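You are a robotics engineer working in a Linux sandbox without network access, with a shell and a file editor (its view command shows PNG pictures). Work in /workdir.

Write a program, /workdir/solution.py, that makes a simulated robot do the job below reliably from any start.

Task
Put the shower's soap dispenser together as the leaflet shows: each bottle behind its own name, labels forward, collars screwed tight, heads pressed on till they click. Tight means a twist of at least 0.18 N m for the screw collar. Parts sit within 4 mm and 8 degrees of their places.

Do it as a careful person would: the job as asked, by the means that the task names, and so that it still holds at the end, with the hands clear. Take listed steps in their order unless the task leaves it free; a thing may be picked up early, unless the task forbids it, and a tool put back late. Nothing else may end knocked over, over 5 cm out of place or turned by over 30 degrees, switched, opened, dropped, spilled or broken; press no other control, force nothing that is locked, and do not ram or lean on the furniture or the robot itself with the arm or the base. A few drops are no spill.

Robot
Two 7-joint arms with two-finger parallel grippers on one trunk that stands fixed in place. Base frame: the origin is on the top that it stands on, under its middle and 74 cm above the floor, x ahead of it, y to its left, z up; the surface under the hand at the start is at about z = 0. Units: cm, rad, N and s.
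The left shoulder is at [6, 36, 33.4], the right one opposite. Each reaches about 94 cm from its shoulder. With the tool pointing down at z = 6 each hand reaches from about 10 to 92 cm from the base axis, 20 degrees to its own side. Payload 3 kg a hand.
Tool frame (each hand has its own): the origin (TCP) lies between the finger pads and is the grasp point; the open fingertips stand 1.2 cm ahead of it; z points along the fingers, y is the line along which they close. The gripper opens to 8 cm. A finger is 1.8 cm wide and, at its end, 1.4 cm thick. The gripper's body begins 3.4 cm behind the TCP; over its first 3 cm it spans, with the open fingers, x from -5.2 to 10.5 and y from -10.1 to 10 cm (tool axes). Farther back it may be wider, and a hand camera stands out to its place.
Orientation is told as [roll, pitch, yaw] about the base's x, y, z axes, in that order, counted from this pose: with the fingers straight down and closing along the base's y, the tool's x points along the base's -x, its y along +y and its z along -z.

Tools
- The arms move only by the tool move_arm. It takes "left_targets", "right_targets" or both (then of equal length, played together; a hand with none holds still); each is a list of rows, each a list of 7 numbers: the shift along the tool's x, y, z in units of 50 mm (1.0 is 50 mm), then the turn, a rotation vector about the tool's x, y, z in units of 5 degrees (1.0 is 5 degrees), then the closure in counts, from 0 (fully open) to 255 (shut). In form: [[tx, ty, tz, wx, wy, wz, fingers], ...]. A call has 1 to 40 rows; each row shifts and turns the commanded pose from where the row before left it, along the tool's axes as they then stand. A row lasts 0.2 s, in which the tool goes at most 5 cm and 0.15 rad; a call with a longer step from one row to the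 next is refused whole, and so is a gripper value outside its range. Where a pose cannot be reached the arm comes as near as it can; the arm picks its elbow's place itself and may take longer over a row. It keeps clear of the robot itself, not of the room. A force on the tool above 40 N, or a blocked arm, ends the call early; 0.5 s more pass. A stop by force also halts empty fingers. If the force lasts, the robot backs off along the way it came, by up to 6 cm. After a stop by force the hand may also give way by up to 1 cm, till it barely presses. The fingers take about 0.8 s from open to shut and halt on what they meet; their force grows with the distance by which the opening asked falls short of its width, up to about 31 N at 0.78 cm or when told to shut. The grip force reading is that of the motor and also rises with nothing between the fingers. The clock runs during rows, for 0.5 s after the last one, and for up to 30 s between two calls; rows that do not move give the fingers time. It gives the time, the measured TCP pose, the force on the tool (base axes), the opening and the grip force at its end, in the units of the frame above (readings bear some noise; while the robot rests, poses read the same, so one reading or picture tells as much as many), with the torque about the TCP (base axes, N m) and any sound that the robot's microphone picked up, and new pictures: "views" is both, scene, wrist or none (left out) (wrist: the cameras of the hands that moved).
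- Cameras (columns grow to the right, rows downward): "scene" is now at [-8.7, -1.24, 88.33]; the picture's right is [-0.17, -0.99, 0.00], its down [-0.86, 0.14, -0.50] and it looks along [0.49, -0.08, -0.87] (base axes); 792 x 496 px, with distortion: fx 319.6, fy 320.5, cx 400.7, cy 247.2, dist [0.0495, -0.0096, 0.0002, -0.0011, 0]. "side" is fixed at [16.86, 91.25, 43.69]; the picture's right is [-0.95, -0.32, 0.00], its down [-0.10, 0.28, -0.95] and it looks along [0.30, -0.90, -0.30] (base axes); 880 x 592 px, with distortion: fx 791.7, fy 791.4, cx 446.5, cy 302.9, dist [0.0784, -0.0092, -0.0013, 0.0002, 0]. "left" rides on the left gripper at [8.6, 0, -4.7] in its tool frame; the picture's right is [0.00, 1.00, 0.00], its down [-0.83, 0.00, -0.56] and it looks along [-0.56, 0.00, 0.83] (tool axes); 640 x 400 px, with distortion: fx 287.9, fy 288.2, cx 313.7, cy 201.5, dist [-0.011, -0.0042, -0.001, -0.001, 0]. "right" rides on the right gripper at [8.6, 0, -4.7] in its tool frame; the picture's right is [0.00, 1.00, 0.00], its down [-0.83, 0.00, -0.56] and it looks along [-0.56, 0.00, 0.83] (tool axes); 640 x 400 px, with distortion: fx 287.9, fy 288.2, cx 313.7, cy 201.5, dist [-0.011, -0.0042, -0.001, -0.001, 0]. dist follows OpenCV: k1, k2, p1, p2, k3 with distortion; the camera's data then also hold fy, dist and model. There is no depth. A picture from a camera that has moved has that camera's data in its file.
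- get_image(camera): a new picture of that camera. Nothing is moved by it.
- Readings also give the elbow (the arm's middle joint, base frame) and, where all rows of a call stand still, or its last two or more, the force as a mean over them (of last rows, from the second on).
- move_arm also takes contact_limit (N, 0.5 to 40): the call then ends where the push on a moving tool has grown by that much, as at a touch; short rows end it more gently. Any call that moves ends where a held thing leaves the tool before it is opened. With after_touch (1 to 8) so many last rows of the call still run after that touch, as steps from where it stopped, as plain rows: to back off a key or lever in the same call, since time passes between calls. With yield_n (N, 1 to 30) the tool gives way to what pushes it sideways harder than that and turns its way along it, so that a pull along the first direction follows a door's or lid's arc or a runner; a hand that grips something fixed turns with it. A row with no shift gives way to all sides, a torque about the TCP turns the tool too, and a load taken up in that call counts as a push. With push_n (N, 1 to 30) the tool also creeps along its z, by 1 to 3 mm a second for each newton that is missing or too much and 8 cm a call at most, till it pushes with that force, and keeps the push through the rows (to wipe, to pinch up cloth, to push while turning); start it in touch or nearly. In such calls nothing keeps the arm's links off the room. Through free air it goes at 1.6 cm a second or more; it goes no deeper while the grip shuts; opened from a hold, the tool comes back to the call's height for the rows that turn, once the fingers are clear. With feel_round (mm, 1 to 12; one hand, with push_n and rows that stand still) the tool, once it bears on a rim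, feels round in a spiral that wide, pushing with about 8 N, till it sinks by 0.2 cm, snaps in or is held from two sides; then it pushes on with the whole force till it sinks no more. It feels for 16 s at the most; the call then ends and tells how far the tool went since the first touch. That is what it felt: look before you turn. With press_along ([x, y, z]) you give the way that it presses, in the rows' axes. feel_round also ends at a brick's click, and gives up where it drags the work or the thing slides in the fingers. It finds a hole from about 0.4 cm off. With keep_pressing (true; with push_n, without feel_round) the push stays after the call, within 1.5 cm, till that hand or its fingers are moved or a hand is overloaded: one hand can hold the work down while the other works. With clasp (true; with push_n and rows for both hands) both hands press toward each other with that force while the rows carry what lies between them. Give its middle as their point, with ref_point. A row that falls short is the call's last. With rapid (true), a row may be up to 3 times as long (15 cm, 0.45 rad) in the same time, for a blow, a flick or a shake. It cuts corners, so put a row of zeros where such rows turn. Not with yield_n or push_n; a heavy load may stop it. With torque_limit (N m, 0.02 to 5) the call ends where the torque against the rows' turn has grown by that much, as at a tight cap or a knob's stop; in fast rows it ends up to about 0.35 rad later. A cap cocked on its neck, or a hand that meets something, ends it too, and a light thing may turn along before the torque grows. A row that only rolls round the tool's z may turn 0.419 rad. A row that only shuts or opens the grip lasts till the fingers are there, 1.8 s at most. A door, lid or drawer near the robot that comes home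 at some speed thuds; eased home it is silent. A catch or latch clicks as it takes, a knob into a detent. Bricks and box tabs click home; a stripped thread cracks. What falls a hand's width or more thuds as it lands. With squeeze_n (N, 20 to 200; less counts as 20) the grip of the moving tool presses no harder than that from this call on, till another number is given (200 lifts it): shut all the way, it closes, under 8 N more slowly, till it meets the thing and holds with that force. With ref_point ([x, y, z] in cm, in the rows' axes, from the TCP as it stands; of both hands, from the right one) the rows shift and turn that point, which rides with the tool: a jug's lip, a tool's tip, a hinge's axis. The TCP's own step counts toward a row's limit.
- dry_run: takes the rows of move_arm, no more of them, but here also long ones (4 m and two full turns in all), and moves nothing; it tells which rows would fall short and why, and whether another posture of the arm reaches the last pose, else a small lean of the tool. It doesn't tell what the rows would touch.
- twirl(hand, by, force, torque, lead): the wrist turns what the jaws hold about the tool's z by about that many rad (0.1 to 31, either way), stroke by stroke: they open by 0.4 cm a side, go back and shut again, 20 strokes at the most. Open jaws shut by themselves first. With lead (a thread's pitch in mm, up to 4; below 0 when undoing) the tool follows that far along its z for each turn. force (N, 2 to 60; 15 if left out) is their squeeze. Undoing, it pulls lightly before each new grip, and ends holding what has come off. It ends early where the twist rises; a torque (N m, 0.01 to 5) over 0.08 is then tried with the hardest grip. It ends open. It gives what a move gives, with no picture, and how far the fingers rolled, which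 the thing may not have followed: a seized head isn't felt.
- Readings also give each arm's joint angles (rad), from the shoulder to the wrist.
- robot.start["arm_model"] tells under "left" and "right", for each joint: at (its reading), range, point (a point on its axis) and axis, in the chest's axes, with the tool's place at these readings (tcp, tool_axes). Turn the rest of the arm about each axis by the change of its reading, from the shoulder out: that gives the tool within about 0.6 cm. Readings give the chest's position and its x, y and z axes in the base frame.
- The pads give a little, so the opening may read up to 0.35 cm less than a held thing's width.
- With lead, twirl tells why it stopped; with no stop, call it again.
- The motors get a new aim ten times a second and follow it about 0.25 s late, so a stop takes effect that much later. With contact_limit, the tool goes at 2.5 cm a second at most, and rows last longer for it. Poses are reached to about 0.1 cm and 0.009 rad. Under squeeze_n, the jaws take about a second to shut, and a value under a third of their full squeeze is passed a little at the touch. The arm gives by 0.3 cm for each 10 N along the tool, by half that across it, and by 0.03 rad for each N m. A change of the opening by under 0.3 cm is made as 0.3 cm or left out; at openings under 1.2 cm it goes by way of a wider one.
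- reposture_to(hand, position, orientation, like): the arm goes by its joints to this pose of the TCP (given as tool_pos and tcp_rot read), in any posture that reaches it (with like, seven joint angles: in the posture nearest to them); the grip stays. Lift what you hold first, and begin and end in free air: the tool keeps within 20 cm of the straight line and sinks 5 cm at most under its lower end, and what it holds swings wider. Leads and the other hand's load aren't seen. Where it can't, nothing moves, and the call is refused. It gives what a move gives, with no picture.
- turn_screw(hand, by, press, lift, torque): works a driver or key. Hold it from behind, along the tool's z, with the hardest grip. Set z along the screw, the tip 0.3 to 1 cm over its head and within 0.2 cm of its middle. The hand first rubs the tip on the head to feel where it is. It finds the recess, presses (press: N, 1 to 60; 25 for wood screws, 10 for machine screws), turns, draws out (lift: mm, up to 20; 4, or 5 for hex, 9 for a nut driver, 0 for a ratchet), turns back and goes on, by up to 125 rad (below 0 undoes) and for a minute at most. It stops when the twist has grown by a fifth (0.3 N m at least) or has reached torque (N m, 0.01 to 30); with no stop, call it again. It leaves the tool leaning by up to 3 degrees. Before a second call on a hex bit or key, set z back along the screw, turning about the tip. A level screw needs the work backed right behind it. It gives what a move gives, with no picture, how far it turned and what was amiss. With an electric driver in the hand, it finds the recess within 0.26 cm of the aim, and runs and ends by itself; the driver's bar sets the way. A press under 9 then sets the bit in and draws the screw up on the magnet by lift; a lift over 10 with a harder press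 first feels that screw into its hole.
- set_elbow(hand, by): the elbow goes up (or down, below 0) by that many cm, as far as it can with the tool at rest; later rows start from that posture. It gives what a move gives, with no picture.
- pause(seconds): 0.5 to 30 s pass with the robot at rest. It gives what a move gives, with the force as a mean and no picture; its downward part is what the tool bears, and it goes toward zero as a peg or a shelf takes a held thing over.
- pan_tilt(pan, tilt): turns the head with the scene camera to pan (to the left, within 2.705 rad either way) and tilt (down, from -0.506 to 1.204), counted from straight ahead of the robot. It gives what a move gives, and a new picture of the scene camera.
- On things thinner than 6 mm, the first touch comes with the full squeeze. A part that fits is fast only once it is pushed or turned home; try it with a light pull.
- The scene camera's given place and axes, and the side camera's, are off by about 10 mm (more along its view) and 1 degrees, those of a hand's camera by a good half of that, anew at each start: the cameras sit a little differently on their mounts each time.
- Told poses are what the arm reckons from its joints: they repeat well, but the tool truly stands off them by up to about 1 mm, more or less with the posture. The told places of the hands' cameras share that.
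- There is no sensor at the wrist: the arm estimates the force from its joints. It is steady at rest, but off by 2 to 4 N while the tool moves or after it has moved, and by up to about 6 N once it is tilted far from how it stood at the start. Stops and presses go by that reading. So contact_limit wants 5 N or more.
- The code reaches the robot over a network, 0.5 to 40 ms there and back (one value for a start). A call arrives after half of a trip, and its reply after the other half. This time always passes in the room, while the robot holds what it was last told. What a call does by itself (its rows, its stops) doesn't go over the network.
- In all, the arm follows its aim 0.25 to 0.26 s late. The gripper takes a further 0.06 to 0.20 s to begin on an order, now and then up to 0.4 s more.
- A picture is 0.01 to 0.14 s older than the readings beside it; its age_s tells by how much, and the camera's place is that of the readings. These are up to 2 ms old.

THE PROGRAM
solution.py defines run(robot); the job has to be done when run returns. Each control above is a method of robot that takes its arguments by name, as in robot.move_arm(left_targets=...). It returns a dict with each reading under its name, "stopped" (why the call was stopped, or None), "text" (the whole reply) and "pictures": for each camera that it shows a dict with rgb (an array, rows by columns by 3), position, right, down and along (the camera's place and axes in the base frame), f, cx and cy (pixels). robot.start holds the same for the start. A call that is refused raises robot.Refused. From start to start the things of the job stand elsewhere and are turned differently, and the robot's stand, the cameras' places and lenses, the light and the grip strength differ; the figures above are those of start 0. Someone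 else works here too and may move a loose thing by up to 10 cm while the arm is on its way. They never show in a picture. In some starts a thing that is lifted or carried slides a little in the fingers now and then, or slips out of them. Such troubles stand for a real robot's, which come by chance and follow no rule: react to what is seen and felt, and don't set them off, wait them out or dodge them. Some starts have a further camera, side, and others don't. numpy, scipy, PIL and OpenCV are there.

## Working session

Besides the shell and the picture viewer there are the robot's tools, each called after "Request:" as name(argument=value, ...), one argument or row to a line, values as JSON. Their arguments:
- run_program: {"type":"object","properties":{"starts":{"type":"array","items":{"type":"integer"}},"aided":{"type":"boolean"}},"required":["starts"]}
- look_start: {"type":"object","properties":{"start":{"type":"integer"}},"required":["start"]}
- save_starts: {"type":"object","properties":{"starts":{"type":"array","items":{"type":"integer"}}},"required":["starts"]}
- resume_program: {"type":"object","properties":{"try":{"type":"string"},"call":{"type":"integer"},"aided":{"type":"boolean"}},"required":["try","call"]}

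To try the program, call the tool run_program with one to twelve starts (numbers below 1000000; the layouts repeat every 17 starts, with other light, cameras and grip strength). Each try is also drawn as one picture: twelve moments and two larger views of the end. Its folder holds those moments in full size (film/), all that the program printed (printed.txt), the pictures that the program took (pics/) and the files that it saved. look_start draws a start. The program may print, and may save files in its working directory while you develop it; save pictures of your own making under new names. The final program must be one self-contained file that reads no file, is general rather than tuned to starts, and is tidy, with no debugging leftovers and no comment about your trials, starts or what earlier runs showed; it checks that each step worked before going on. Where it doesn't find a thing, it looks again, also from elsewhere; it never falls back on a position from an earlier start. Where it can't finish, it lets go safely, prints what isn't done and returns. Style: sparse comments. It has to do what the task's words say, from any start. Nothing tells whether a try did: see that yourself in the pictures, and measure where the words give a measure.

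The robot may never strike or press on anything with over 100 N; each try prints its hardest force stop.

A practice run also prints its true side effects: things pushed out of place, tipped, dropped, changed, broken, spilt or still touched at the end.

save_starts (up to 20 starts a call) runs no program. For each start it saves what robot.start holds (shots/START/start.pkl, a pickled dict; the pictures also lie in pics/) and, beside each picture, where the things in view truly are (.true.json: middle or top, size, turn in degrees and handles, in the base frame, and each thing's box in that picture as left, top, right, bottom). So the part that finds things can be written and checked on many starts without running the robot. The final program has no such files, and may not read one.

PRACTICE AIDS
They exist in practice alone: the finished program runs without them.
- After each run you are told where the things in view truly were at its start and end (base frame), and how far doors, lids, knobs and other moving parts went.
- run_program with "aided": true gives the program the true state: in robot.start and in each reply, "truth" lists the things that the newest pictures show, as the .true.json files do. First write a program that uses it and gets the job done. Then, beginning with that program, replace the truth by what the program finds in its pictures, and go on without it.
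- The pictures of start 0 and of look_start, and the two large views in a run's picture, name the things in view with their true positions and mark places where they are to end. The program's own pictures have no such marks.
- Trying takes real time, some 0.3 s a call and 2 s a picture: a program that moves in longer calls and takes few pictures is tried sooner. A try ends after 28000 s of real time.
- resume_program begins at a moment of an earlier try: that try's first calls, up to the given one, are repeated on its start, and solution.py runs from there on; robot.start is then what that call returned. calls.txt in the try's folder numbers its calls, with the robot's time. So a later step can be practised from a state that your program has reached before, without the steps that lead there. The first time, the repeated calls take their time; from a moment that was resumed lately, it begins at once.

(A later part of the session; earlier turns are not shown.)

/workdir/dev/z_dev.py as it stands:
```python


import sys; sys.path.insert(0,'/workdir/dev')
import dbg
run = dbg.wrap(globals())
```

Request:
run_program(
  starts=[1,2,3,5],
  aided=true,
)

```text
start 1: the program ran to its end; ended at 146 s after 97 calls; force stops 0; side effects: none; picture: runs/013_start1/film.png
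truly, at the start (base frame, cm): dispenser caddy middle [58.0, 5.6, 1.8], turned 179.0 degrees; drip tray middle [15.8, 4.4, 1.1], turned 80.0 degrees; green dispenser bottle middle [26.1, 30.4, 6.1], turned -93.0 degrees; dip pump middle [48.1, -14.0, 8.8], turned -62.0 degrees; orange dispenser bottle middle [37.2, 37.5, 6.1], turned -14.0 degrees; dip pump middle [50.9, -19.3, 8.8], turned -62.0 degrees; blue dispenser bottle middle [36.8, 22.7, 6.1], turned 96.0 degrees; dip pump middle [53.7, -24.7, 8.8], turned -62.0 degrees; screw collar middle [26.9, 2.0, 1.0], turned 118.0 degrees; pump head middle [31.4, -4.2, 1.1], turned -114.0 degrees; screw collar middle [37.9, -12.4, 1.0], turned 99.0 degrees; pump head middle [27.6, -10.4, 1.1], turned -71.0 degrees; screw collar middle [34.6, -22.7, 1.0], turned 60.0 degrees; pump head middle [15.5, -11.3, 1.1], turned -123.0 degrees; leaflet middle [62.1, 39.5, 13.3], turned -91.0 degrees; pump stand middle [50.9, -19.3, 6.1], turned -62.0 degrees
truly, at the end (base frame, cm): dispenser caddy middle [58.0, 5.6, 1.8], turned 179.0 degrees; drip tray middle [58.0, 8.9, 3.9], turned 179.0 degrees; green dispenser bottle middle [26.1, 30.4, 6.1], turned -93.0 degrees; dip pump middle [48.1, -14.0, 8.8], turned -62.0 degrees; orange dispenser bottle middle [37.2, 37.5, 6.1], turned -14.0 degrees; dip pump middle [50.9, -19.3, 8.8], turned -62.0 degrees; blue dispenser bottle middle [36.8, 22.7, 6.1], turned 96.0 degrees; dip pump middle [53.7, -24.7, 8.8], turned -62.0 degrees; screw collar middle [26.9, 2.0, 1.0], turned 118.0 degrees; pump head middle [31.4, -4.2, 1.1], turned -114.0 degrees; screw collar middle [37.9, -12.4, 1.0], turned 99.0 degrees; pump head middle [27.6, -10.4, 1.1], turned -71.0 degrees; screw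 collar middle [34.6, -22.7, 1.0], turned 60.0 degrees; pump head middle [15.5, -11.3, 1.1], turned -123.0 degrees; pump stand middle [50.9, -19.3, 6.1], turned -62.0 degrees; leaflet middle [62.1, 39.5, 13.3], turned -91.0 degrees
Not done: the green bottle could not be put in its place

start 2: the program ran to its end; ended at 412 s after 253 calls; force stops 0; side effects: none; picture: runs/013_start2/film.png
truly, at the start (base frame, cm): dispenser caddy middle [46.0, -17.8, 1.8], turned 177.0 degrees; drip tray middle [19.0, -18.7, 1.1], turned 26.0 degrees; green dispenser bottle middle [44.7, 18.5, 6.1], turned -61.0 degrees; dip pump middle [46.0, -40.2, 8.8], turned -81.0 degrees; orange dispenser bottle middle [27.0, -3.0, 6.1], turned 32.0 degrees; dip pump middle [47.0, -46.2, 8.8], turned -81.0 degrees; blue dispenser bottle middle [31.5, 11.8, 6.1], turned 172.0 degrees; dip pump middle [47.9, -52.1, 8.8], turned -81.0 degrees; screw collar middle [33.1, -32.2, 1.0], turned 90.0 degrees; pump head middle [22.9, -33.6, 1.1], turned -64.0 degrees; screw collar middle [39.0, -31.5, 1.0], turned 75.0 degrees; pump head middle [25.9, -41.4, 1.1], turned 91.0 degrees; screw collar middle [34.0, -49.9, 1.0], turned 81.0 degrees; pump head middle [33.5, -43.4, 1.1], turned -72.0 degrees; pump stand middle [47.0, -46.2, 6.1], turned -81.0 degrees; leaflet middle [62.8, 15.9, 13.3], turned -100.0 degrees
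truly, at the end (base frame, cm): dispenser caddy middle [45.6, -17.6, 1.8], turned 178.0 degrees; drip tray middle [45.6, -14.2, 3.9], turned -2.0 degrees; green dispenser bottle middle [53.2, -20.7, 7.1], turned 178.0 degrees; dip pump middle [37.7, -20.0, 9.8], turned -48.0 degrees; orange dispenser bottle middle [45.4, -20.4, 7.1], turned 177.0 degrees; dip pump middle [45.5, -20.4, 9.8], turned -48.0 degrees; blue dispenser bottle middle [37.6, -20.1, 7.1], turned 177.0 degrees; dip pump middle [53.1, -20.7, 9.8], turned -47.0 degrees; screw collar middle [27.8, -28.2, 1.0], turned 89.0 degrees; pump head middle [22.9, -33.6, 1.1], turned -64.0 degrees; screw collar middle [39.0, -31.5, 1.0], turned 75.0 degrees; pump head middle [25.9, -41.4, 1.1], turned 91.0 degrees; screw collar middle [34.0, -49.9, 1.0], turned 81.0 degrees; pump head middle [33.5, -43.4, 1.1], turned -72.0 degrees; pump stand middle [47.0, -46.2, 6.1], turned -81.0 degrees
Not done: the collar could not be put in its place

start 3: the program ran to its end; ended at 930 s after 425 calls; force stops 0; side effects: none; picture: runs/013_start3/film.png
truly, at the start (base frame, cm): dispenser caddy middle [44.6, 0.2, 1.8], turned -9.0 degrees; drip tray middle [15.7, 8.3, 1.1], turned -133.0 degrees; green dispenser bottle middle [38.8, 35.8, 6.1], turned -146.0 degrees; dip pump middle [41.1, -13.8, 8.8], turned -90.0 degrees; orange dispenser bottle middle [31.1, 25.2, 6.1], turned -65.0 degrees; dip pump middle [41.1, -19.8, 8.8], turned -90.0 degrees; blue dispenser bottle middle [42.4, 23.7, 6.1], turned -84.0 degrees; dip pump middle [41.1, -25.8, 8.8], turned -90.0 degrees; screw collar middle [26.9, -3.7, 1.0], turned 87.0 degrees; pump head middle [16.8, -4.8, 1.1], turned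 -70.0 degrees; screw collar middle [27.0, -11.4, 1.0], turned 87.0 degrees; pump head middle [13.5, -13.5, 1.1], turned -105.0 degrees; screw collar middle [28.8, -24.9, 1.0], turned 61.0 degrees; pump head middle [11.7, -18.2, 1.1], turned -87.0 degrees; leaflet middle [60.3, 35.9, 13.3], turned -82.0 degrees; pump stand middle [41.1, -19.8, 6.1], turned -90.0 degrees
truly, at the end (base frame, cm): dispenser caddy middle [44.6, 0.2, 1.8], turned -9.0 degrees; drip tray middle [44.1, -3.1, 3.9], turned 171.0 degrees; green dispenser bottle middle [37.3, 4.1, 7.1], turned -9.0 degrees; dip pump middle [52.7, 1.7, 9.8], turned -71.0 degrees; orange dispenser bottle middle [45.1, 2.9, 7.1], turned -8.0 degrees; dip pump middle [45.1, 3.0, 9.8], turned -73.0 degrees; blue dispenser bottle middle [52.7, 1.8, 7.1], turned -7.0 degrees; dip pump middle [37.4, 4.1, 9.8], turned -84.0 degrees; screw collar middle [45.1, 2.9, 12.7], turned 107.0 degrees; pump head middle [37.1, 2.6, 17.4], turned -8.0 degrees; screw collar middle [37.3, 4.1, 12.7], turned 136.0 degrees; pump head middle [45.0, 1.5, 17.4], turned -6.0 degrees; screw collar middle [52.7, 1.8, 12.7], turned 136.0 degrees; pump head middle [11.7, -18.2, 1.1], turned -87.0 degrees; pump stand middle [41.1, -19.8, 6.1], turned -90.0 degrees
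Not done: the head could not be put in its place

start 5: the program ran to its end; ended at 670 s after 314 calls; force stops 0; side effects: pump collar2 is still touched; picture: runs/013_start5/film.png
truly, at the start (base frame, cm): dispenser caddy middle [44.9, -17.0, 1.8], turned -176.0 degrees; drip tray middle [26.8, -4.5, 1.1], turned 173.0 degrees; green dispenser bottle middle [40.4, 25.9, 6.1], turned -100.0 degrees; dip pump middle [43.0, -35.3, 8.8], turned -79.0 degrees; orange dispenser bottle middle [22.8, 7.3, 6.1], turned -112.0 degrees; dip pump middle [44.2, -41.2, 8.8], turned -79.0 degrees; blue dispenser bottle middle [33.2, 15.5, 6.1], turned -134.0 degrees; dip pump middle [45.4, -47.1, 8.8], turned -79.0 degrees; screw collar middle [27.1, -18.4, 1.0], turned 115.0 degrees; pump head middle [17.4, -21.5, 1.1], turned -83.0 degrees; screw collar middle [34.3, -33.2, 1.0], turned 106.0 degrees; pump head middle [21.0, -26.6, 1.1], turned -113.0 degrees; screw collar middle [32.4, -43.1, 1.0], turned 82.0 degrees; pump head middle [25.2, -42.7, 1.1], turned -97.0 degrees; leaflet middle [66.3, 17.6, 13.3], turned -82.0 degrees; pump stand middle [44.2, -41.2, 6.1], turned -79.0 degrees
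truly, at the end (base frame, cm): dispenser caddy middle [44.9, -17.0, 1.8], turned -176.0 degrees; drip tray middle [44.8, -13.6, 3.9], turned -176.0 degrees; green dispenser bottle middle [52.9, -19.2, 7.1], turned -175.0 degrees; dip pump middle [37.5, -20.4, 9.8], turned -57.0 degrees; orange dispenser bottle middle [45.1, -19.8, 7.1], turned -174.0 degrees; dip pump middle [45.2, -19.8, 9.8], turned -44.0 degrees; blue dispenser bottle middle [37.4, -20.3, 7.1], turned -176.0 degrees; dip pump middle [52.9, -19.2, 9.8], turned -37.0 degrees; screw collar middle [52.9, -19.2, 12.7], turned 128.0 degrees; pump head middle [17.4, -21.5, 1.1], turned -83.0 degrees; screw collar middle [45.1, -19.8, 12.7], turned 121.0 degrees; pump head middle [21.0, -26.6, 1.1], turned -113.0 degrees; screw collar middle [32.4, -43.0, 19.0], turned 82.0 degrees; pump head middle [25.2, -42.7, 1.1], turned -97.0 degrees; pump stand middle [44.2, -41.2, 6.1], turned -79.0 degrees
Not done: the collar does not go into its place
```

```bash
cd /workdir; for s in 1 2 3 5; do echo == $s; grep "REFUSED\|TEXT\|OFF\|PRINT" runs/013_start$s/log.txt | cut -c1-420 | awk '{k=substr($0,15,70)} !(k in s){s[k]=1;print}' | head -n 8; done
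```

```text
== 1
[  86.0 c38] REFUSED reposture_to it found no way there; nothing moved {'position': [22.11, 26.72, 30.0], 'orientation': [-0.0, 0.21, 0.3], 'like': [1.23, 0.4, 0.05, 1.59, 0.16, 1.28, 0.92]} from [-0.08, 0.012, 0.096, 1.874, 0.08, 1.312, 0.447]
[  86.0 c39]   TEXT dry_run right hand would fall short: row 21 (row 21: the arm would meet the other arm; short by 2.1 cm and 0.017 rad; no clear posture reaches the last pose from here; it does with the tool turned by [-0.157, 0.506, 0.0] rad about the base axes) [None]
[  86.0 c39] PRINT the right hand did not get where it was to go
[  86.0 c41]   TEXT dry_run right hand would fall short: row 20, 21 (row 20: the arm would meet the other arm; short by 1.4 cm and 0.017 rad; no clear posture reaches the last pose from here) [None]
[  86.0 c43]   TEXT dry_run right hand would fall short: row 22 (row 22: the arm would meet the other arm; short by 0.7 cm and 0.0 rad; no clear posture reaches the last pose from here; it does with the tool turned by [-0.192, 0.175, 0.052] rad about the base axes) [None]
[ 136.3 c75]   TEXT dry_run right hand would fall short: row 36, 37, 38, 39, 40 (row 36: the arm would meet the other arm; short by 0.4 cm and 0.052 rad; no clear posture reaches the last pose from here) [None]
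[ 136.3 c97] PRINT Not done: the green bottle could not be put in its place
== 2
[ 128.5 c55]   TEXT move_arm left joints allow a turn about the tool's z of: [1.745, -4.887] / the left tool went since the first touch: [-0.6, 0.22, -0.09] [[0.791, 0.733, 0.084, 1.768, -0.093, 0.632, -2.257]]
[ 375.1 c226] PRINT the collar is not where it was
[ 382.7 c232] REFUSED reposture_to it found no way there; nothing moved {'position': [27.11, -26.53, 26.0], 'orientation': [0.0, 0.0, 0.26], 'like': [1.25, 0.4, 0.0, 1.7, 0.0, 1.03, 1.51]} from [1.248, 0.546, -0.054, 1.426, -0.243, 0.908, -2.334]
[ 382.7 c233]   TEXT dry_run left hand would fall short: row 20, 21, 22, 23, 24, 25, 26, 27, 28, 29, 30, 31, 32, 33, 34, 35 (row 20: the arm would meet the other arm; short by 0.4 cm and 0.105 rad; no clear posture reaches the last pose from here; it does with the tool turned by [-0.454, 0.262, 0.0] rad about the base axes) [None]
[ 382.7 c233] PRINT the left hand did not get where it was to go
[ 382.7 c253] PRINT Not done: the collar could not be put in its place
== 3
[ 368.5 c235]   TEXT move_arm left joints allow a turn about the tool's z of: [0.873, -4.887] / the left tool went since the first touch: [-0.17, 0.22, -2.02] / stopped in row 3 (left hand): it sank and bears again, or is held from two sides; the commanded pose is now the measured one [[0.806, 0.056, -0.01, 2.573, 0.0, 0.518, -2.766]]
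[ 449.0 c248]   TEXT twirl fingers rolled: 18.151 / strokes: 7 [[0.342, 0.063, 0.443, 2.576, -0.07, 0.511, -3.183]]
[ 484.2 c249]   TEXT twirl fingers rolled: 3.229 / strokes: 4 / stopped: the twist at the wrist rose to the torque asked for [[0.449, 0.066, 0.34, 2.576, -0.07, 0.503, -0.309]]
[ 535.9 c275]   TEXT move_arm left joints allow a turn about the tool's z of: [5.934, -0.524] / the left tool went since the first touch: [0.23, -0.31, -0.15] [[0.703, 0.22, 0.005, 2.325, -0.007, 0.621, 1.62]]
[ 618.5 c288]   TEXT twirl fingers rolled: 18.85 / strokes: 7 [[-0.321, 0.393, 0.998, 2.33, -0.546, 0.672, -3.629]]
[ 641.6 c289]   TEXT twirl fingers rolled: 0.559 / strokes: 2 / stopped: the twist at the wrist rose to the torque asked for [[0.255, 0.225, 0.436, 2.356, -0.159, 0.592, -0.326]]
[ 692.8 c315]   TEXT move_arm left joints allow a turn about the tool's z of: [6.109, -0.349] / the left tool went since the first touch: [-0.12, 0.16, -0.37] [[0.614, 0.36, 0.019, 2.114, 0.01, 0.668, 1.782]]
[ 776.5 c328]   TEXT twirl fingers rolled: 19.024 / strokes: 7 [[-0.274, 0.593, 0.935, 2.077, -0.667, 0.803, -3.562]]
== 5
[ 372.4 c235]   TEXT move_arm left joints allow a turn about the tool's z of: [5.236, -1.047] / the left tool went since the first touch: [0.4, 0.02, -0.1] [[0.859, 0.77, 0.0, 1.41, 0.021, 0.969, 1.203]]
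[ 456.6 c248]   TEXT twirl fingers rolled: 18.675 / strokes: 7 [[0.325, 0.927, 0.747, 1.4, -0.653, 1.075, -3.348]]
[ 480.0 c249]   TEXT twirl fingers rolled: 0.314 / strokes: 2 / stopped: the twist at the wrist rose to the torque asked for [[0.75, 0.771, 0.145, 1.419, -0.105, 0.97, 0.084]]
[ 530.3 c275]   TEXT move_arm left joints allow a turn about the tool's z of: [5.76, -0.873] / the left tool went since the first touch: [0.03, 0.0, -0.17] [[0.902, 0.632, 0.122, 1.669, -0.433, 0.888, 1.843]]
[ 614.6 c288]   TEXT twirl fingers rolled: 18.5 / strokes: 7 [[0.309, 0.808, 0.794, 1.651, -0.693, 0.976, -3.278]]
[ 639.6 c289]   TEXT twirl fingers rolled: 0.75 / strokes: 2 / stopped: the twist at the wrist rose to the torque asked for [[0.583, 0.674, 0.442, 1.67, -0.365, 0.878, -1.216]]
[ 640.6 c291] REFUSED reposture_to it found no way there; nothing moved {'position': [30.44, -36.91, 18.0], 'orientation': [0.0, 0.52, 2.09], 'like': [1.37, 0.68, -0.14, 1.68, -0.11, 0.28, -2.81]} from [0.559, 0.581, 0.478, 1.658, -0.321, 0.977, -1.244]
[ 661.2 c308] PRINT no clear way for the left arm
```

```bash
cd /workdir; sed -n '/take tray/,/release/p' runs/013_start2/log.txt | cut -c1-150 | tail -n 9; echo; sed -n '/take collar/,$p' runs/013_start5/log.txt | grep "see_hold\|move_arm\|release\|twirl right\|twirl left\|take" | grep -v TEXT | cut -c1-150 | sed -n '4,9p;13,19p'; tail -n 14 runs/013_start5/log.txt | cut -c1-150 | head -n 7; echo;  sed -n '/take head/,$p' runs/013_start3/log.txt | grep -v "follow\|see_part" | cut -c1-330 | awk '{k=substr($0,15,70)} !(k in s){s[k]=1;print}' | tail -n 16
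```

```text
[ 107.3 c51]     v17 see_hold tray s0.80 n428 moved 0.06/0.4 err -0.03 0.11 0.23 yaw 0.1 tilt 0/0.7
[ 110.1 c53]    move_arm left stopped:  row 6 (left hand): TOUCH heard: None [49.13, -14.57, 5.77] [0.6, -1.5, -2.3] 3.74
[ 111.0 c54]     v18 see_hold tray s0.71 n445 moved 0.17/0.0 err 0.23 0.10 0.20 yaw 0.3 tilt 0/0.0
[ 111.0 c54]     v18 see_hold tray s0.80 n430 moved 0.11/0.8 err -0.01 0.12 0.27 yaw 0.3 tilt 0/0.7
[ 128.5 c55]   TEXT move_arm left joints allow a turn about the tool's z of: [1.745, -4.887] / the left tool went since the first touch: [-0.6, 0.22, 
[ 128.5 c55]    move_arm left stopped: None heard: None [48.53, -14.35, 5.03] [5.0, 3.1, 4.6] 3.74
[ 129.4 c56]     v19 see_hold tray s0.78 n379 moved 0.04/0.1 err -0.03 0.11 0.10 yaw -0.5 tilt 0/0.4
[ 129.4 c56]     v19 see_hold tray s0.80 n380 moved 0.04/0.2 err -0.01 0.11 0.13 yaw -0.5 tilt 0/0.3
[ 129.4 c56] > release tcp z 5.03 over seat 0.10

[ 347.8 c229]     v55 see_hold collar s0.55 n93 moved 0.16/0.0 err 0.20 0.26 -0.06 yaw 0.3 tilt 0/0.1
[ 347.8 c229]     v55 see_hold collar s0.64 n95 moved 0.14/0.6 err 0.10 0.24 -0.00 yaw 0.3 tilt 0/0.6
[ 349.7 c231]     v56 see_hold collar s0.65 n95 moved 0.08/0.0 err 0.02 0.20 0.09 yaw -0.2 tilt 0/0.3
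[ 349.7 c231]     v56 see_hold collar s0.64 n95 moved 0.05/0.1 err 0.07 0.21 0.06 yaw -0.2 tilt 0/0.4
[ 353.8 c233]    move_arm left stopped:  row 13 (left hand): TOUCH heard: None [52.95, -19.25, 14.87] [-1.3, -1.2, 0.5] 3.33
[ 354.7 c234]     v57 see_hold collar s0.57 n85 moved 0.15/0.0 err -0.06 0.20 0.14 yaw -0.2 tilt 3/0.4
[ 373.3 c236]     v58 see_hold collar s0.59 n70 moved 0.15/1.7 err 0.15 0.21 0.06 yaw 0.2 tilt 1/0.2
[ 373.3 c236] > release tcp z 14.33 over seat 0.06
[ 456.6 c248]    twirl left stopped: None heard: None [53.09, -19.11, 14.28] [-2.2, -0.9, 1.2] 5.11
[ 480.0 c249]    twirl left stopped: the twist at the wrist rose to the torque asked for heard: None [53.11, -19.16, 14.28] [-0.5, -0.2, 0.7] 5.11
[ 481.1 c250] > take collar left cost 3.5 at [ 34.4 -33.1   0. ] lean 15 final True
[ 503.8 c267]     v63 see_hold collar s0.00 n0 moved 0.00/0.0 err 0.15 0.22 0.00 yaw 0.4 tilt 0/0.1
[ 503.8 c267]     v63 see_hold collar s0.00 n0 moved 0.00/0.0 err 0.15 0.22 0.00 yaw 0.4 tilt 0/0.1
[ 664.1 c310] PRINT no clear way for the left arm
[ 666.3 c311]   TEXT move_arm left hand out of reach, approached as far as the arm can: row 2 (row 2: the arm would meet the other arm; short by 2.9 c
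[ 666.3 c311]   OFF left [2.82 0.23] [ 32.3 -42.9  22.6] [ 0.649  1.141  1.002  1.232 -1.339  0.84  -2.332]
[ 666.3 c311] PRINT no clear way for the left arm
[ 667.5 c312]   TEXT move_arm left hand out of reach, approached as far as the arm can: row 1 (row 1: the arm would meet the other arm; short by 2.9 c
[ 667.5 c312]   OFF left [5.81 0.11] [ 32.4 -43.   25.5] [ 0.649  1.141  1.002  1.234 -1.339  0.84  -2.332]
[ 667.5 c312] PRINT no clear way for the left arm

[ 881.2 c392]   TEXT move_arm left hand out of reach, approached as far as the arm can: row 2 (row 2: the arm would meet the other arm; short by 2.8 cm and 0.0 rad) / left joints allow a turn about the tool's z of: [0.0, -0.349] [[1.145, -0.005, 0.213, 1.965, 0.272, 1.241, 1.29]]
[ 881.2 c392]   OFF left [22.44  0.1 ] [ 13.2 -18.2  15. ] [ 1.145 -0.005  0.213  1.965  0.272  1.241  1.29 ]
[ 881.2 c392] PRINT the left hand did not get where it was to go
[ 886.1 c395]   OFF left [22.56  0.42] [ 13.2 -18.2  15. ] [ 1.119 -0.003  0.236  1.962  0.279  1.248  1.285]
[ 890.2 c398]   OFF left [22.46  0.12] [ 13.2 -18.2  15. ] [ 1.114 -0.005  0.244  1.967  0.272  1.241  1.29 ]
[ 895.1 c401]   OFF left [22.49  0.12] [ 13.2 -18.2  15. ] [ 1.091 -0.007  0.265  1.967  0.272  1.241  1.29 ]
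[ 899.9 c404]   OFF left [22.38  0.41] [ 13.2 -18.2  15. ] [ 1.068 -0.003  0.284  1.965  0.279  1.244  1.285]
[ 903.9 c407]   OFF left [22.49  0.1 ] [ 13.2 -18.2  15. ] [ 1.065 -0.009  0.293  1.97   0.272  1.241  1.29 ]
[ 908.8 c410]   OFF left [22.4  0.1] [ 13.2 -18.2  15. ] [ 1.044 -0.007  0.312  1.969  0.272  1.239  1.29 ]
[ 913.8 c413]   OFF left [22.51  0.24] [ 13.2 -18.2  15. ] [ 1.025 -0.005  0.332  1.963  0.271  1.246  1.292]
[ 917.9 c416]   OFF left [22.42  0.24] [ 13.2 -18.2  15. ] [ 1.021 -0.002  0.339  1.963  0.271  1.243  1.295]
[ 922.0 c419]   OFF left [22.33  0.5 ] [ 13.2 -18.2  15. ] [ 1.012 -0.007  0.34   1.972  0.284  1.236  1.283]
[ 926.0 c422]   OFF left [22.5   0.52] [ 13.2 -18.2  15. ] [ 1.009 -0.002  0.349  1.96   0.269  1.248  1.286]
[ 930.2 c425]   OFF left [22.47  0.22] [ 13.2 -18.2  15. ] [ 1.004 -0.007  0.353  1.967  0.274  1.239  1.29 ]
[ 930.2 c425] PRINT Not done: the head could not be put in its place
[ 930.2 c425] cpu 83
```

```bash
cd /workdir && cat mk.sh && wc -l dev/*.py && cat dev/a_model.py
```

```text
#!/bin/bash
# mk.sh = with logging wrapper; mk.sh final = clean
cd /workdir
if [ "$1" = final ]; then cat dev/[a-e]_*.py > solution.py; else cat dev/[a-e]_*.py dev/z_dev.py > solution.py; fi
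python -m py_compile solution.py && wc -l solution.py
   294 dev/a_model.py
   368 dev/b_motion.py
   238 dev/c_vision.py
    37 dev/cam0.py
   199 dev/d_scene.py
    76 dev/dbg.py
    25 dev/e1.py
    25 dev/e2.py
   214 dev/e_job.py
    56 dev/lib.py
    21 dev/show.py
    42 dev/t1.py
    18 dev/t10.py
    22 dev/t11.py
    12 dev/t12.py
    19 dev/t13.py
    14 dev/t14.py
    42 dev/t15.py
    15 dev/t16.py
    29 dev/t17.py
    17 dev/t2.py
    21 dev/t3.py
    21 dev/t4.py
    25 dev/t5.py
    27 dev/t6.py
    13 dev/t7.py
    14 dev/t8.py
    16 dev/t9.py
    62 dev/x.py
     5 dev/z_dev.py
  1987 total
"""Puts the shower's soap dispenser together: tray, bottles, dip pumps, collars, heads."""
from collections import namedtuple
from functools import cache
from itertools import permutations, product

import cv2
import numpy as np
from scipy.ndimage import maximum_filter
from scipy.optimize import least_squares
from scipy.spatial.transform import Rotation

# ---------------------------------------------------------------- poses (cm, degrees)

DOWN = np.diag([-1.0, 1.0, -1.0, 1.0])
UP = np.array([0.0, 0.0, 1.0])


def frame(x=0.0, y=0.0, z=0.0, yaw=0.0, pitch=0.0, roll=0.0):
    T = np.eye(4)
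    T[:3, :3] = Rotation.from_euler("xyz", [roll, pitch, yaw], degrees=True).as_matrix()
    T[:3, 3] = x, y, z
    return T


def pointing(x, y, z, yaw=0.0, lean=0.0):
    """Tool pose with the fingers down, leaning about their closing line away from the camera."""
    return frame(x, y, z, yaw) @ DOWN @ frame(pitch=lean)


def twist(v):
    T = np.eye(4)
    T[:3, :3] = Rotation.from_rotvec(v[3:]).as_matrix()
    T[:3, 3] = v[:3]
    return T


def shifted(T, by):
    T = np.array(T)
    T[..., :3, 3] += by
    return T


def raised(T, dz):
    return shifted(T, dz * UP)


def carry(T, points):
    return points @ T[:3, :3].T + T[:3, 3]


def carry_all(poses, points):
    return np.asarray(points) @ poses[:, :3, :3].transpose(0, 2, 1) + poses[:, None, :3, 3]


def inv(T):
    return np.linalg.inv(T)


def yaw_of(T):
    return np.degrees(np.arctan2(T[1, 0], T[0, 0]))


def apart(A, B):
    """Distance and angle between two poses."""
    turn = Rotation.from_matrix(A[:3, :3].T @ B[:3, :3]).magnitude()
    return np.linalg.norm(A[:3, 3] - B[:3, 3]), np.degrees(turn)


def between(A, B, step):
    distance, angle = apart(A, B)
    parts = np.linspace(0, 1, max(int(np.ceil(max(distance / step, angle / 7.0))), 1) + 1)
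    turn = Rotation.from_matrix(A[:3, :3].T @ B[:3, :3]).as_rotvec()
    return np.array([shifted(A @ twist(np.r_[0, 0, 0, f * turn]), f * (B - A)[:3, 3]) for f in parts])


def unit(v):
    return v / np.maximum(np.linalg.norm(v, axis=-1, keepdims=True), 1e-9)


# ---------------------------------------------------------------- shapes

# A tint weighs the logs of red, green, blue, the least and the most of them, so that a shape stands out.
PALE, DULL, BLACK = (0, 0, 0, 1.0, -0.6), (0, 0, 0, -1.0, 0.6), (0, 0, 0, 0.45, -1.0)
DARK, WOOD = (-0.33, -0.34, -0.33, 0, 0), (0, 2.3, -1.8, 0, 0)
COLOURS = {"green": (-0.7, 1.0, -0.3, 0, 0), "orange": (0.7, 0, -0.7, 0, 0), "blue": (-0.8, 0, 0.8, 0, 0)}


class Block:
    """A box with rounded upright edges and bevelled faces; with no height, a mark on a face, seen within that range."""

    def __init__(self, sx, sy, z0, z1, tint=None, x=0.0, y=0.0, radius=0.0, bevel=0.0, base=None, within=99.0):
        self.half = np.array([sx, sy, z1 - z0]) / 2
        self.pose = (np.eye(4) if base is None else base) @ frame(x, y, (z0 + z1) / 2)
        self.radius, self.tint, self.solid, self.within = radius, tint, z1 > z0, within
        angles = np.radians(np.arange(5.625, 360, 11.25))
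        rim = np.c_[np.cos(angles), np.sin(angles)]
        rings = []
        for inset, z in ((bevel, self.half[2]), (0.0, self.half[2] - bevel)):
            r = max(radius - inset, 0.0)
            ring = np.sign(rim) * (self.half[:2] - inset - r) + r * rim
            rings += [np.c_[ring, np.full(len(ring), side * z)] for side in (1, -1)]
        self.corners = carry(self.pose, np.unique(np.vstack(rings).round(4), axis=0))

    def distance(self, T, points):
        d = np.abs(carry(inv(T @ self.pose), points)) - self.half
        x, y = d[..., 0] + self.radius, d[..., 1] + self.radius
        flat = np.hypot(np.maximum(x, 0), np.maximum(y, 0)) + np.minimum(np.maximum(x, y), 0) - self.radius
        z = d[..., 2]
        return np.hypot(np.maximum(flat, 0), np.maximum(z, 0)) + np.minimum(np.maximum(flat, z), 0)

    def hides(self, T, points, eye, margin):
        back, rays = inv(T @ self.pose), unit(eye - points)
        start, way = carry(back, points), rays @ back[:3, :3].T + 1e-9
        a, b = (-self.half - margin - start) / way, (self.half + margin - start) / way
        enter, leave = np.maximum(np.minimum(a, b).max(1), 0.45 + margin), np.maximum(a, b).min(1)
        hit = (enter < leave) & (enter < np.linalg.norm(eye - points, axis=1))
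        if self.radius > 0.4 and hit.any():
            along = np.linspace(enter[hit], leave[hit], 7)[..., None]
            hit[hit] = self.distance(T, points[hit] + along * rays[hit]).min(0) < margin
        return hit

    def skin(self, step=1.5):
        axes = [np.linspace(-h, h, int(np.ceil(2 * h / step)) + 1) for h in self.half]
        grid = np.stack(np.meshgrid(*axes), -1).reshape(-1, 3)
        return carry(self.pose, grid[(np.abs(grid) > self.half - 1e-6).any(1)])


def disc(diameter, z0, z1, tint=None, **more):
    return Block(diameter, diameter, z0, z1, tint, radius=diameter / 2, **more)


def bottle_shape(tint):
    return [Block(5.0, 5.0, 0.0, 10.4, tint, radius=0.35, bevel=0.25), disc(2.36, 10.4, 12.2, tint),
            disc(1.7, 12.2, 12.2, DARK)]


# Each thing's front is its -y side.
WELLS = [(-7.8, 2.81), (0.0, 2.81), (7.8, 2.81)]
SLOT_Y = -3.42
BOARD = frame(y=-9.2, z=0.1, roll=60)
SHAPES = {
    "caddy": [Block(24.0, 13.0, 0.0, 3.6, PALE, radius=0.33, bevel=0.12), Block(20.2, 4.03, 3.55, 3.55, DARK, y=SLOT_Y)]
    + [Block(5.15, 5.15, 3.5, 3.5, DARK, x, y) for x, y in WELLS],
    "tray": [Block(20.0, 3.8, 0.0, 2.1, BLACK, radius=0.4, bevel=0.13), Block(19.5, 3.3, 2.05, 2.05, DARK, within=17.0)],
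    "pump": [disc(0.55, -10.8, -3.0, PALE), disc(1.4, -2.6, 0.0, PALE), disc(2.3, 0.0, 0.2, PALE),
             disc(1.28, 0.2, 1.3, PALE), disc(1.12, 1.3, 3.25, PALE), disc(0.62, 3.25, 4.0, PALE)],
    "collar": [disc(3.35, 0.0, 1.9), disc(3.32, 1.9, 1.9, PALE), disc(1.4, 1.9, 1.9, DULL)],
    "head": [disc(2.16, 0.0, 2.08, BLACK, bevel=0.08), Block(0.6, 3.1, 1.47, 2.02, BLACK, y=-2.5, radius=0.25, bevel=0.17),
             disc(0.55, 1.05, 1.7, y=-3.85)],
    "stand": [Block(20.0, 4.4, 11.4, 12.2, WOOD), Block(20.0, 8.0, 0.0, 1.0, WOOD),
              Block(1.0, 4.4, 1.0, 11.4, x=-9.5), Block(1.0, 4.4, 1.0, 11.4, x=9.5)],
    "leaflet": [Block(42.0, 30.2, -0.3, 0.3, PALE, y=15.1, base=BOARD), Block(42.0, 19.3, 0.0, 0.4),
                Block(34.0, 9.0, 0.0, 16.0, y=4.8)],
}
PUMP_PITCH, STAND_TOP = 6.0, 12.2
TRAY_Z, BOTTLE_Z, PUMP_Z = 2.8, 1.0, 13.2
COLLAR_START, COLLAR_END, THREAD_LEAD = 12.7, 11.75, 0.3
HEAD_START, HEAD_END = 17.0, 16.45

TABLE = (-4.0, 77.0, -62.0, 58.0)
FIXTURES = [disc(9.6, 0, 8), Block(22, 6, 7, 11, x=-3.5), Block(14, 6, 11, 95, x=-5), Block(20, 400, 0, 200, x=95)]
for side in (36, -36):
    FIXTURES += [disc(14, 0, 12, x=6, y=side), disc(12.6, 12, 39, x=6, y=side), Block(20, 19.5, 0, 2.5, x=-2, y=side),
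                 Block(16, 16, 0, 12, x=-2, y=side)]

PALM = [Block(5.6, 20.2, -10.5, -3.5), Block(2.6, 4.4, -9.0, -3.9, x=-3.9), Block(3.8, 3.6, -7.6, -3.4, x=8.7),
        Block(5.0, 2.0, -10.5, -6.0, x=5.0), Block(2.0, 7.0, -13.5, -10.5, y=7.0), Block(2.0, 7.0, -13.5, -10.5, y=-7.0)]
PALM_SKIN = np.vstack([block.skin(1.4) for block in PALM])


def fingers(width):
    return [Block(sx, sy, z0, z1, y=side * (width / 2 + gap + sy / 2)) for side in (1, -1)
            for sx, sy, gap, z0, z1 in ((1.8, 1.45, 0.0, -0.9, 1.2), (2.1, 2.0, 0.5, -3.5, -0.9))]


class Thing:
    """A thing rides with its base (the caddy, the stand or an arm), if it has one. With no pose, it is lost."""

    def __init__(self, kind, colour=None):
        self.kind, self.colour, self.base, self.place = kind, colour, None, None
        self.shape = bottle_shape(COLOURS[colour]) if colour else SHAPES[kind]
        self.name = f"{colour} {kind}" if colour else kind
        self.skin = np.vstack([block.skin() for block in self.shape if block.solid])

    @property
    def pose(self):
        if self.base is None or self.place is None:
            return self.place
        return None if self.base.pose is None else self.base.pose @ self.place

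    def set(self, pose, base=None):
        self.base, self.place = base, pose if base is None else inv(base.pose) @ pose

    def solids(self):
        pose = self.pose
        return [] if pose is None else [(block, pose) for block in self.shape if block.solid]


def clearance(points, radii, solids):
    """The least gap between each set of balls (sets, balls, 3) and the solids."""
    least = np.full(len(points), 99.0)
    low, high = points.min(1) - 12, points.max(1) + 12
    for block, T in solids:
        corners = carry(T, block.corners)
        near = ((low < corners.max(0)) & (high > corners.min(0))).all(1)
        if near.any():
            least[near] = np.minimum(least[near], (block.distance(T, points[near]) - radii).min(1))
    return least


def hidden(points, eye, solids, margin=0.1):
    out = np.zeros(len(points), bool)
    for block, T in solids:
        out |= block.hides(T, points, eye, margin)
    return out


# ---------------------------------------------------------------- kinematics

class Chain:
    """An arm's joints, from the robot's own arm model."""

    def __init__(self, start, name):
        model = start["arm_model"][name]
        chest = np.eye(4)
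        chest[:3, :3], chest[:3, 3] = np.array(start["chest axes"]).T, start["chest position"]
        self.at = np.array(model["at"])
        self.low, self.high = np.array(model["range"]).T
        self.points = carry(chest, np.array(model["point"]))
        self.axes = unit(np.array(model["axis"]) @ chest[:3, :3].T)
        self.tool = np.eye(4)
        self.tool[:3, :3] = Rotation.from_matrix(np.array(model["tool_axes"]).T).as_matrix()
        self.tool[:3, 3] = model["tcp"]
        self.tool = chest @ self.tool
        self.cross = np.cross(self.axes[:, None], np.eye(3)).transpose(0, 2, 1)

    def forward(self, q):
        turn = (q - self.at)[..., None, None]
        spins = np.eye(3) + np.sin(turn) * self.cross + (1 - np.cos(turn)) * (self.cross @ self.cross)
        R, t = np.broadcast_to(np.eye(3), (len(q), 3, 3)), np.zeros((len(q), 3))
        points, axes = [], []
        for j in range(7):
            points.append(R @ self.points[j] + t)
            axes.append(R @ self.axes[j])
            R = R @ spins[:, j]
            t = points[-1] - R @ self.points[j]
        tool = np.tile(np.eye(4), (len(q), 1, 1))
        tool[:, :3, :3], tool[:, :3, 3] = R @ self.tool[:3, :3], R @ self.tool[:3, 3] + t
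        return np.stack(points, 1), np.stack(axes, 1), tool

    def guess(self, goals, swivel=0.0, wrist=0.0):
        way = goals[:, :3, 3] - 12 * goals[:, :3, 2] - self.points[0]
        q = np.tile([0.0, 0.2, swivel, 2.7 if wrist else 2.2, wrist, 0.3 if wrist else 0.85, 0.0], (len(goals), 1))
        q[:, 0] = np.arctan2(way[:, 1], way[:, 0]) * np.sign(self.axes[0, 2]) - swivel
        _, axes, tool = self.forward(q)
        have, want = tool[:, :3, 1], goals[:, :3, 1]
        roll = np.arctan2((np.cross(have, want) * axes[:, 6]).sum(1), (have * want).sum(1))
        middle = (self.low[6] + self.high[6]) / 2
        q[:, 6] = middle + (roll - middle + np.pi) % (2 * np.pi) - np.pi
        return q

    def solve(self, goals, seed, rounds=24):
        """Postures near the seed that reach the goals, and their strain (infinite if out of reach)."""
        q = np.array(np.broadcast_to(seed, (len(goals), 7)))
        ease = np.array([0.0, 0.0, 0.4, 0.0, 0.3, 0.0, 0.0])
        for _ in range(rounds):
            points, axes, tool = self.forward(q)
            turn = Rotation.from_matrix(goals[:, :3, :3] @ tool[:, :3, :3].transpose(0, 2, 1)).as_rotvec()
            error = np.c_[goals[:, :3, 3] - tool[:, :3, 3], 30 * turn]
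            J = np.concatenate([np.cross(axes, tool[:, None, :3, 3] - points), 30 * axes], 2)
            over = q - np.clip(q, self.low + 0.22, self.high - 0.22)
            stiff = 12.0 * (over != 0)
            H = J @ J.transpose(0, 2, 1) + (ease + stiff + 1.5)[..., None] * np.eye(7)
            step = np.linalg.solve(H, J @ error[..., None] - (ease * q + stiff * over)[..., None])[..., 0]
            q = q + step / np.maximum(1, np.abs(step).max(1, keepdims=True) / 0.35)
        spare = np.minimum(q - self.low, self.high - q).min(1)
        strain = 0.5 * (q[:, 2] ** 2 + q[:, 4] ** 2) + 40 * np.maximum(0.3 - spare, 0) ** 2 + 6 * np.maximum(0.95 - q[:, 3], 0)
        good = (np.linalg.norm(error, axis=1) < 0.25) & (spare > 0.05) & (q[:, 3] > 0.62)
        return q, np.where(good, strain, np.inf)

    def balls(self, q, whole=False):
        """Balls that cover the arm from the elbow (or the shoulder) to the hand's flange."""
        p, a, tool = self.forward(q)
        tcp, along = tool[:, :3, 3], tool[:, :3, 2]
        shoulder, elbow, wrist = p[:, 1], p[:, 3], p[:, 5]
        fore = a[:, 4] * np.sign(((wrist - elbow) * a[:, 4]).sum(1, keepdims=True))
        balls = [(tcp - d * along, r) for d, r in ((14.0, 5.0), (18.0, 5.0), (22.0, 5.0), (25.5, 4.8))]
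        balls += [(carry_all(tool, [[x, y, -13.5]])[:, 0], 3.0) for x, y in ((-4.4, 4.4), (-4.4, -4.4))]
        balls += [(wrist - d * fore + s * a[:, 5], 5.2) for d, s in ((0, 0), (0, 6.5), (0, -6.5), (8, 4), (8, -4))]
        balls += [(wrist - d * fore, 6.5) for d in (15, 22, 29)] + [(elbow + s * a[:, 3], 6.2) for s in (5, -5)]
        if whole:
            balls += [(shoulder + s * a[:, 1] - d * UP, 6.0) for s, d in ((7, 0), (-7, 0), (4, 8), (-4, 8))]
            balls += [(shoulder + f * (elbow - shoulder), 7.5) for f in (0.25, 0.5, 0.75)]
        return np.stack([b[0] for b in balls], 1), np.array([b[1] for b in balls])
```

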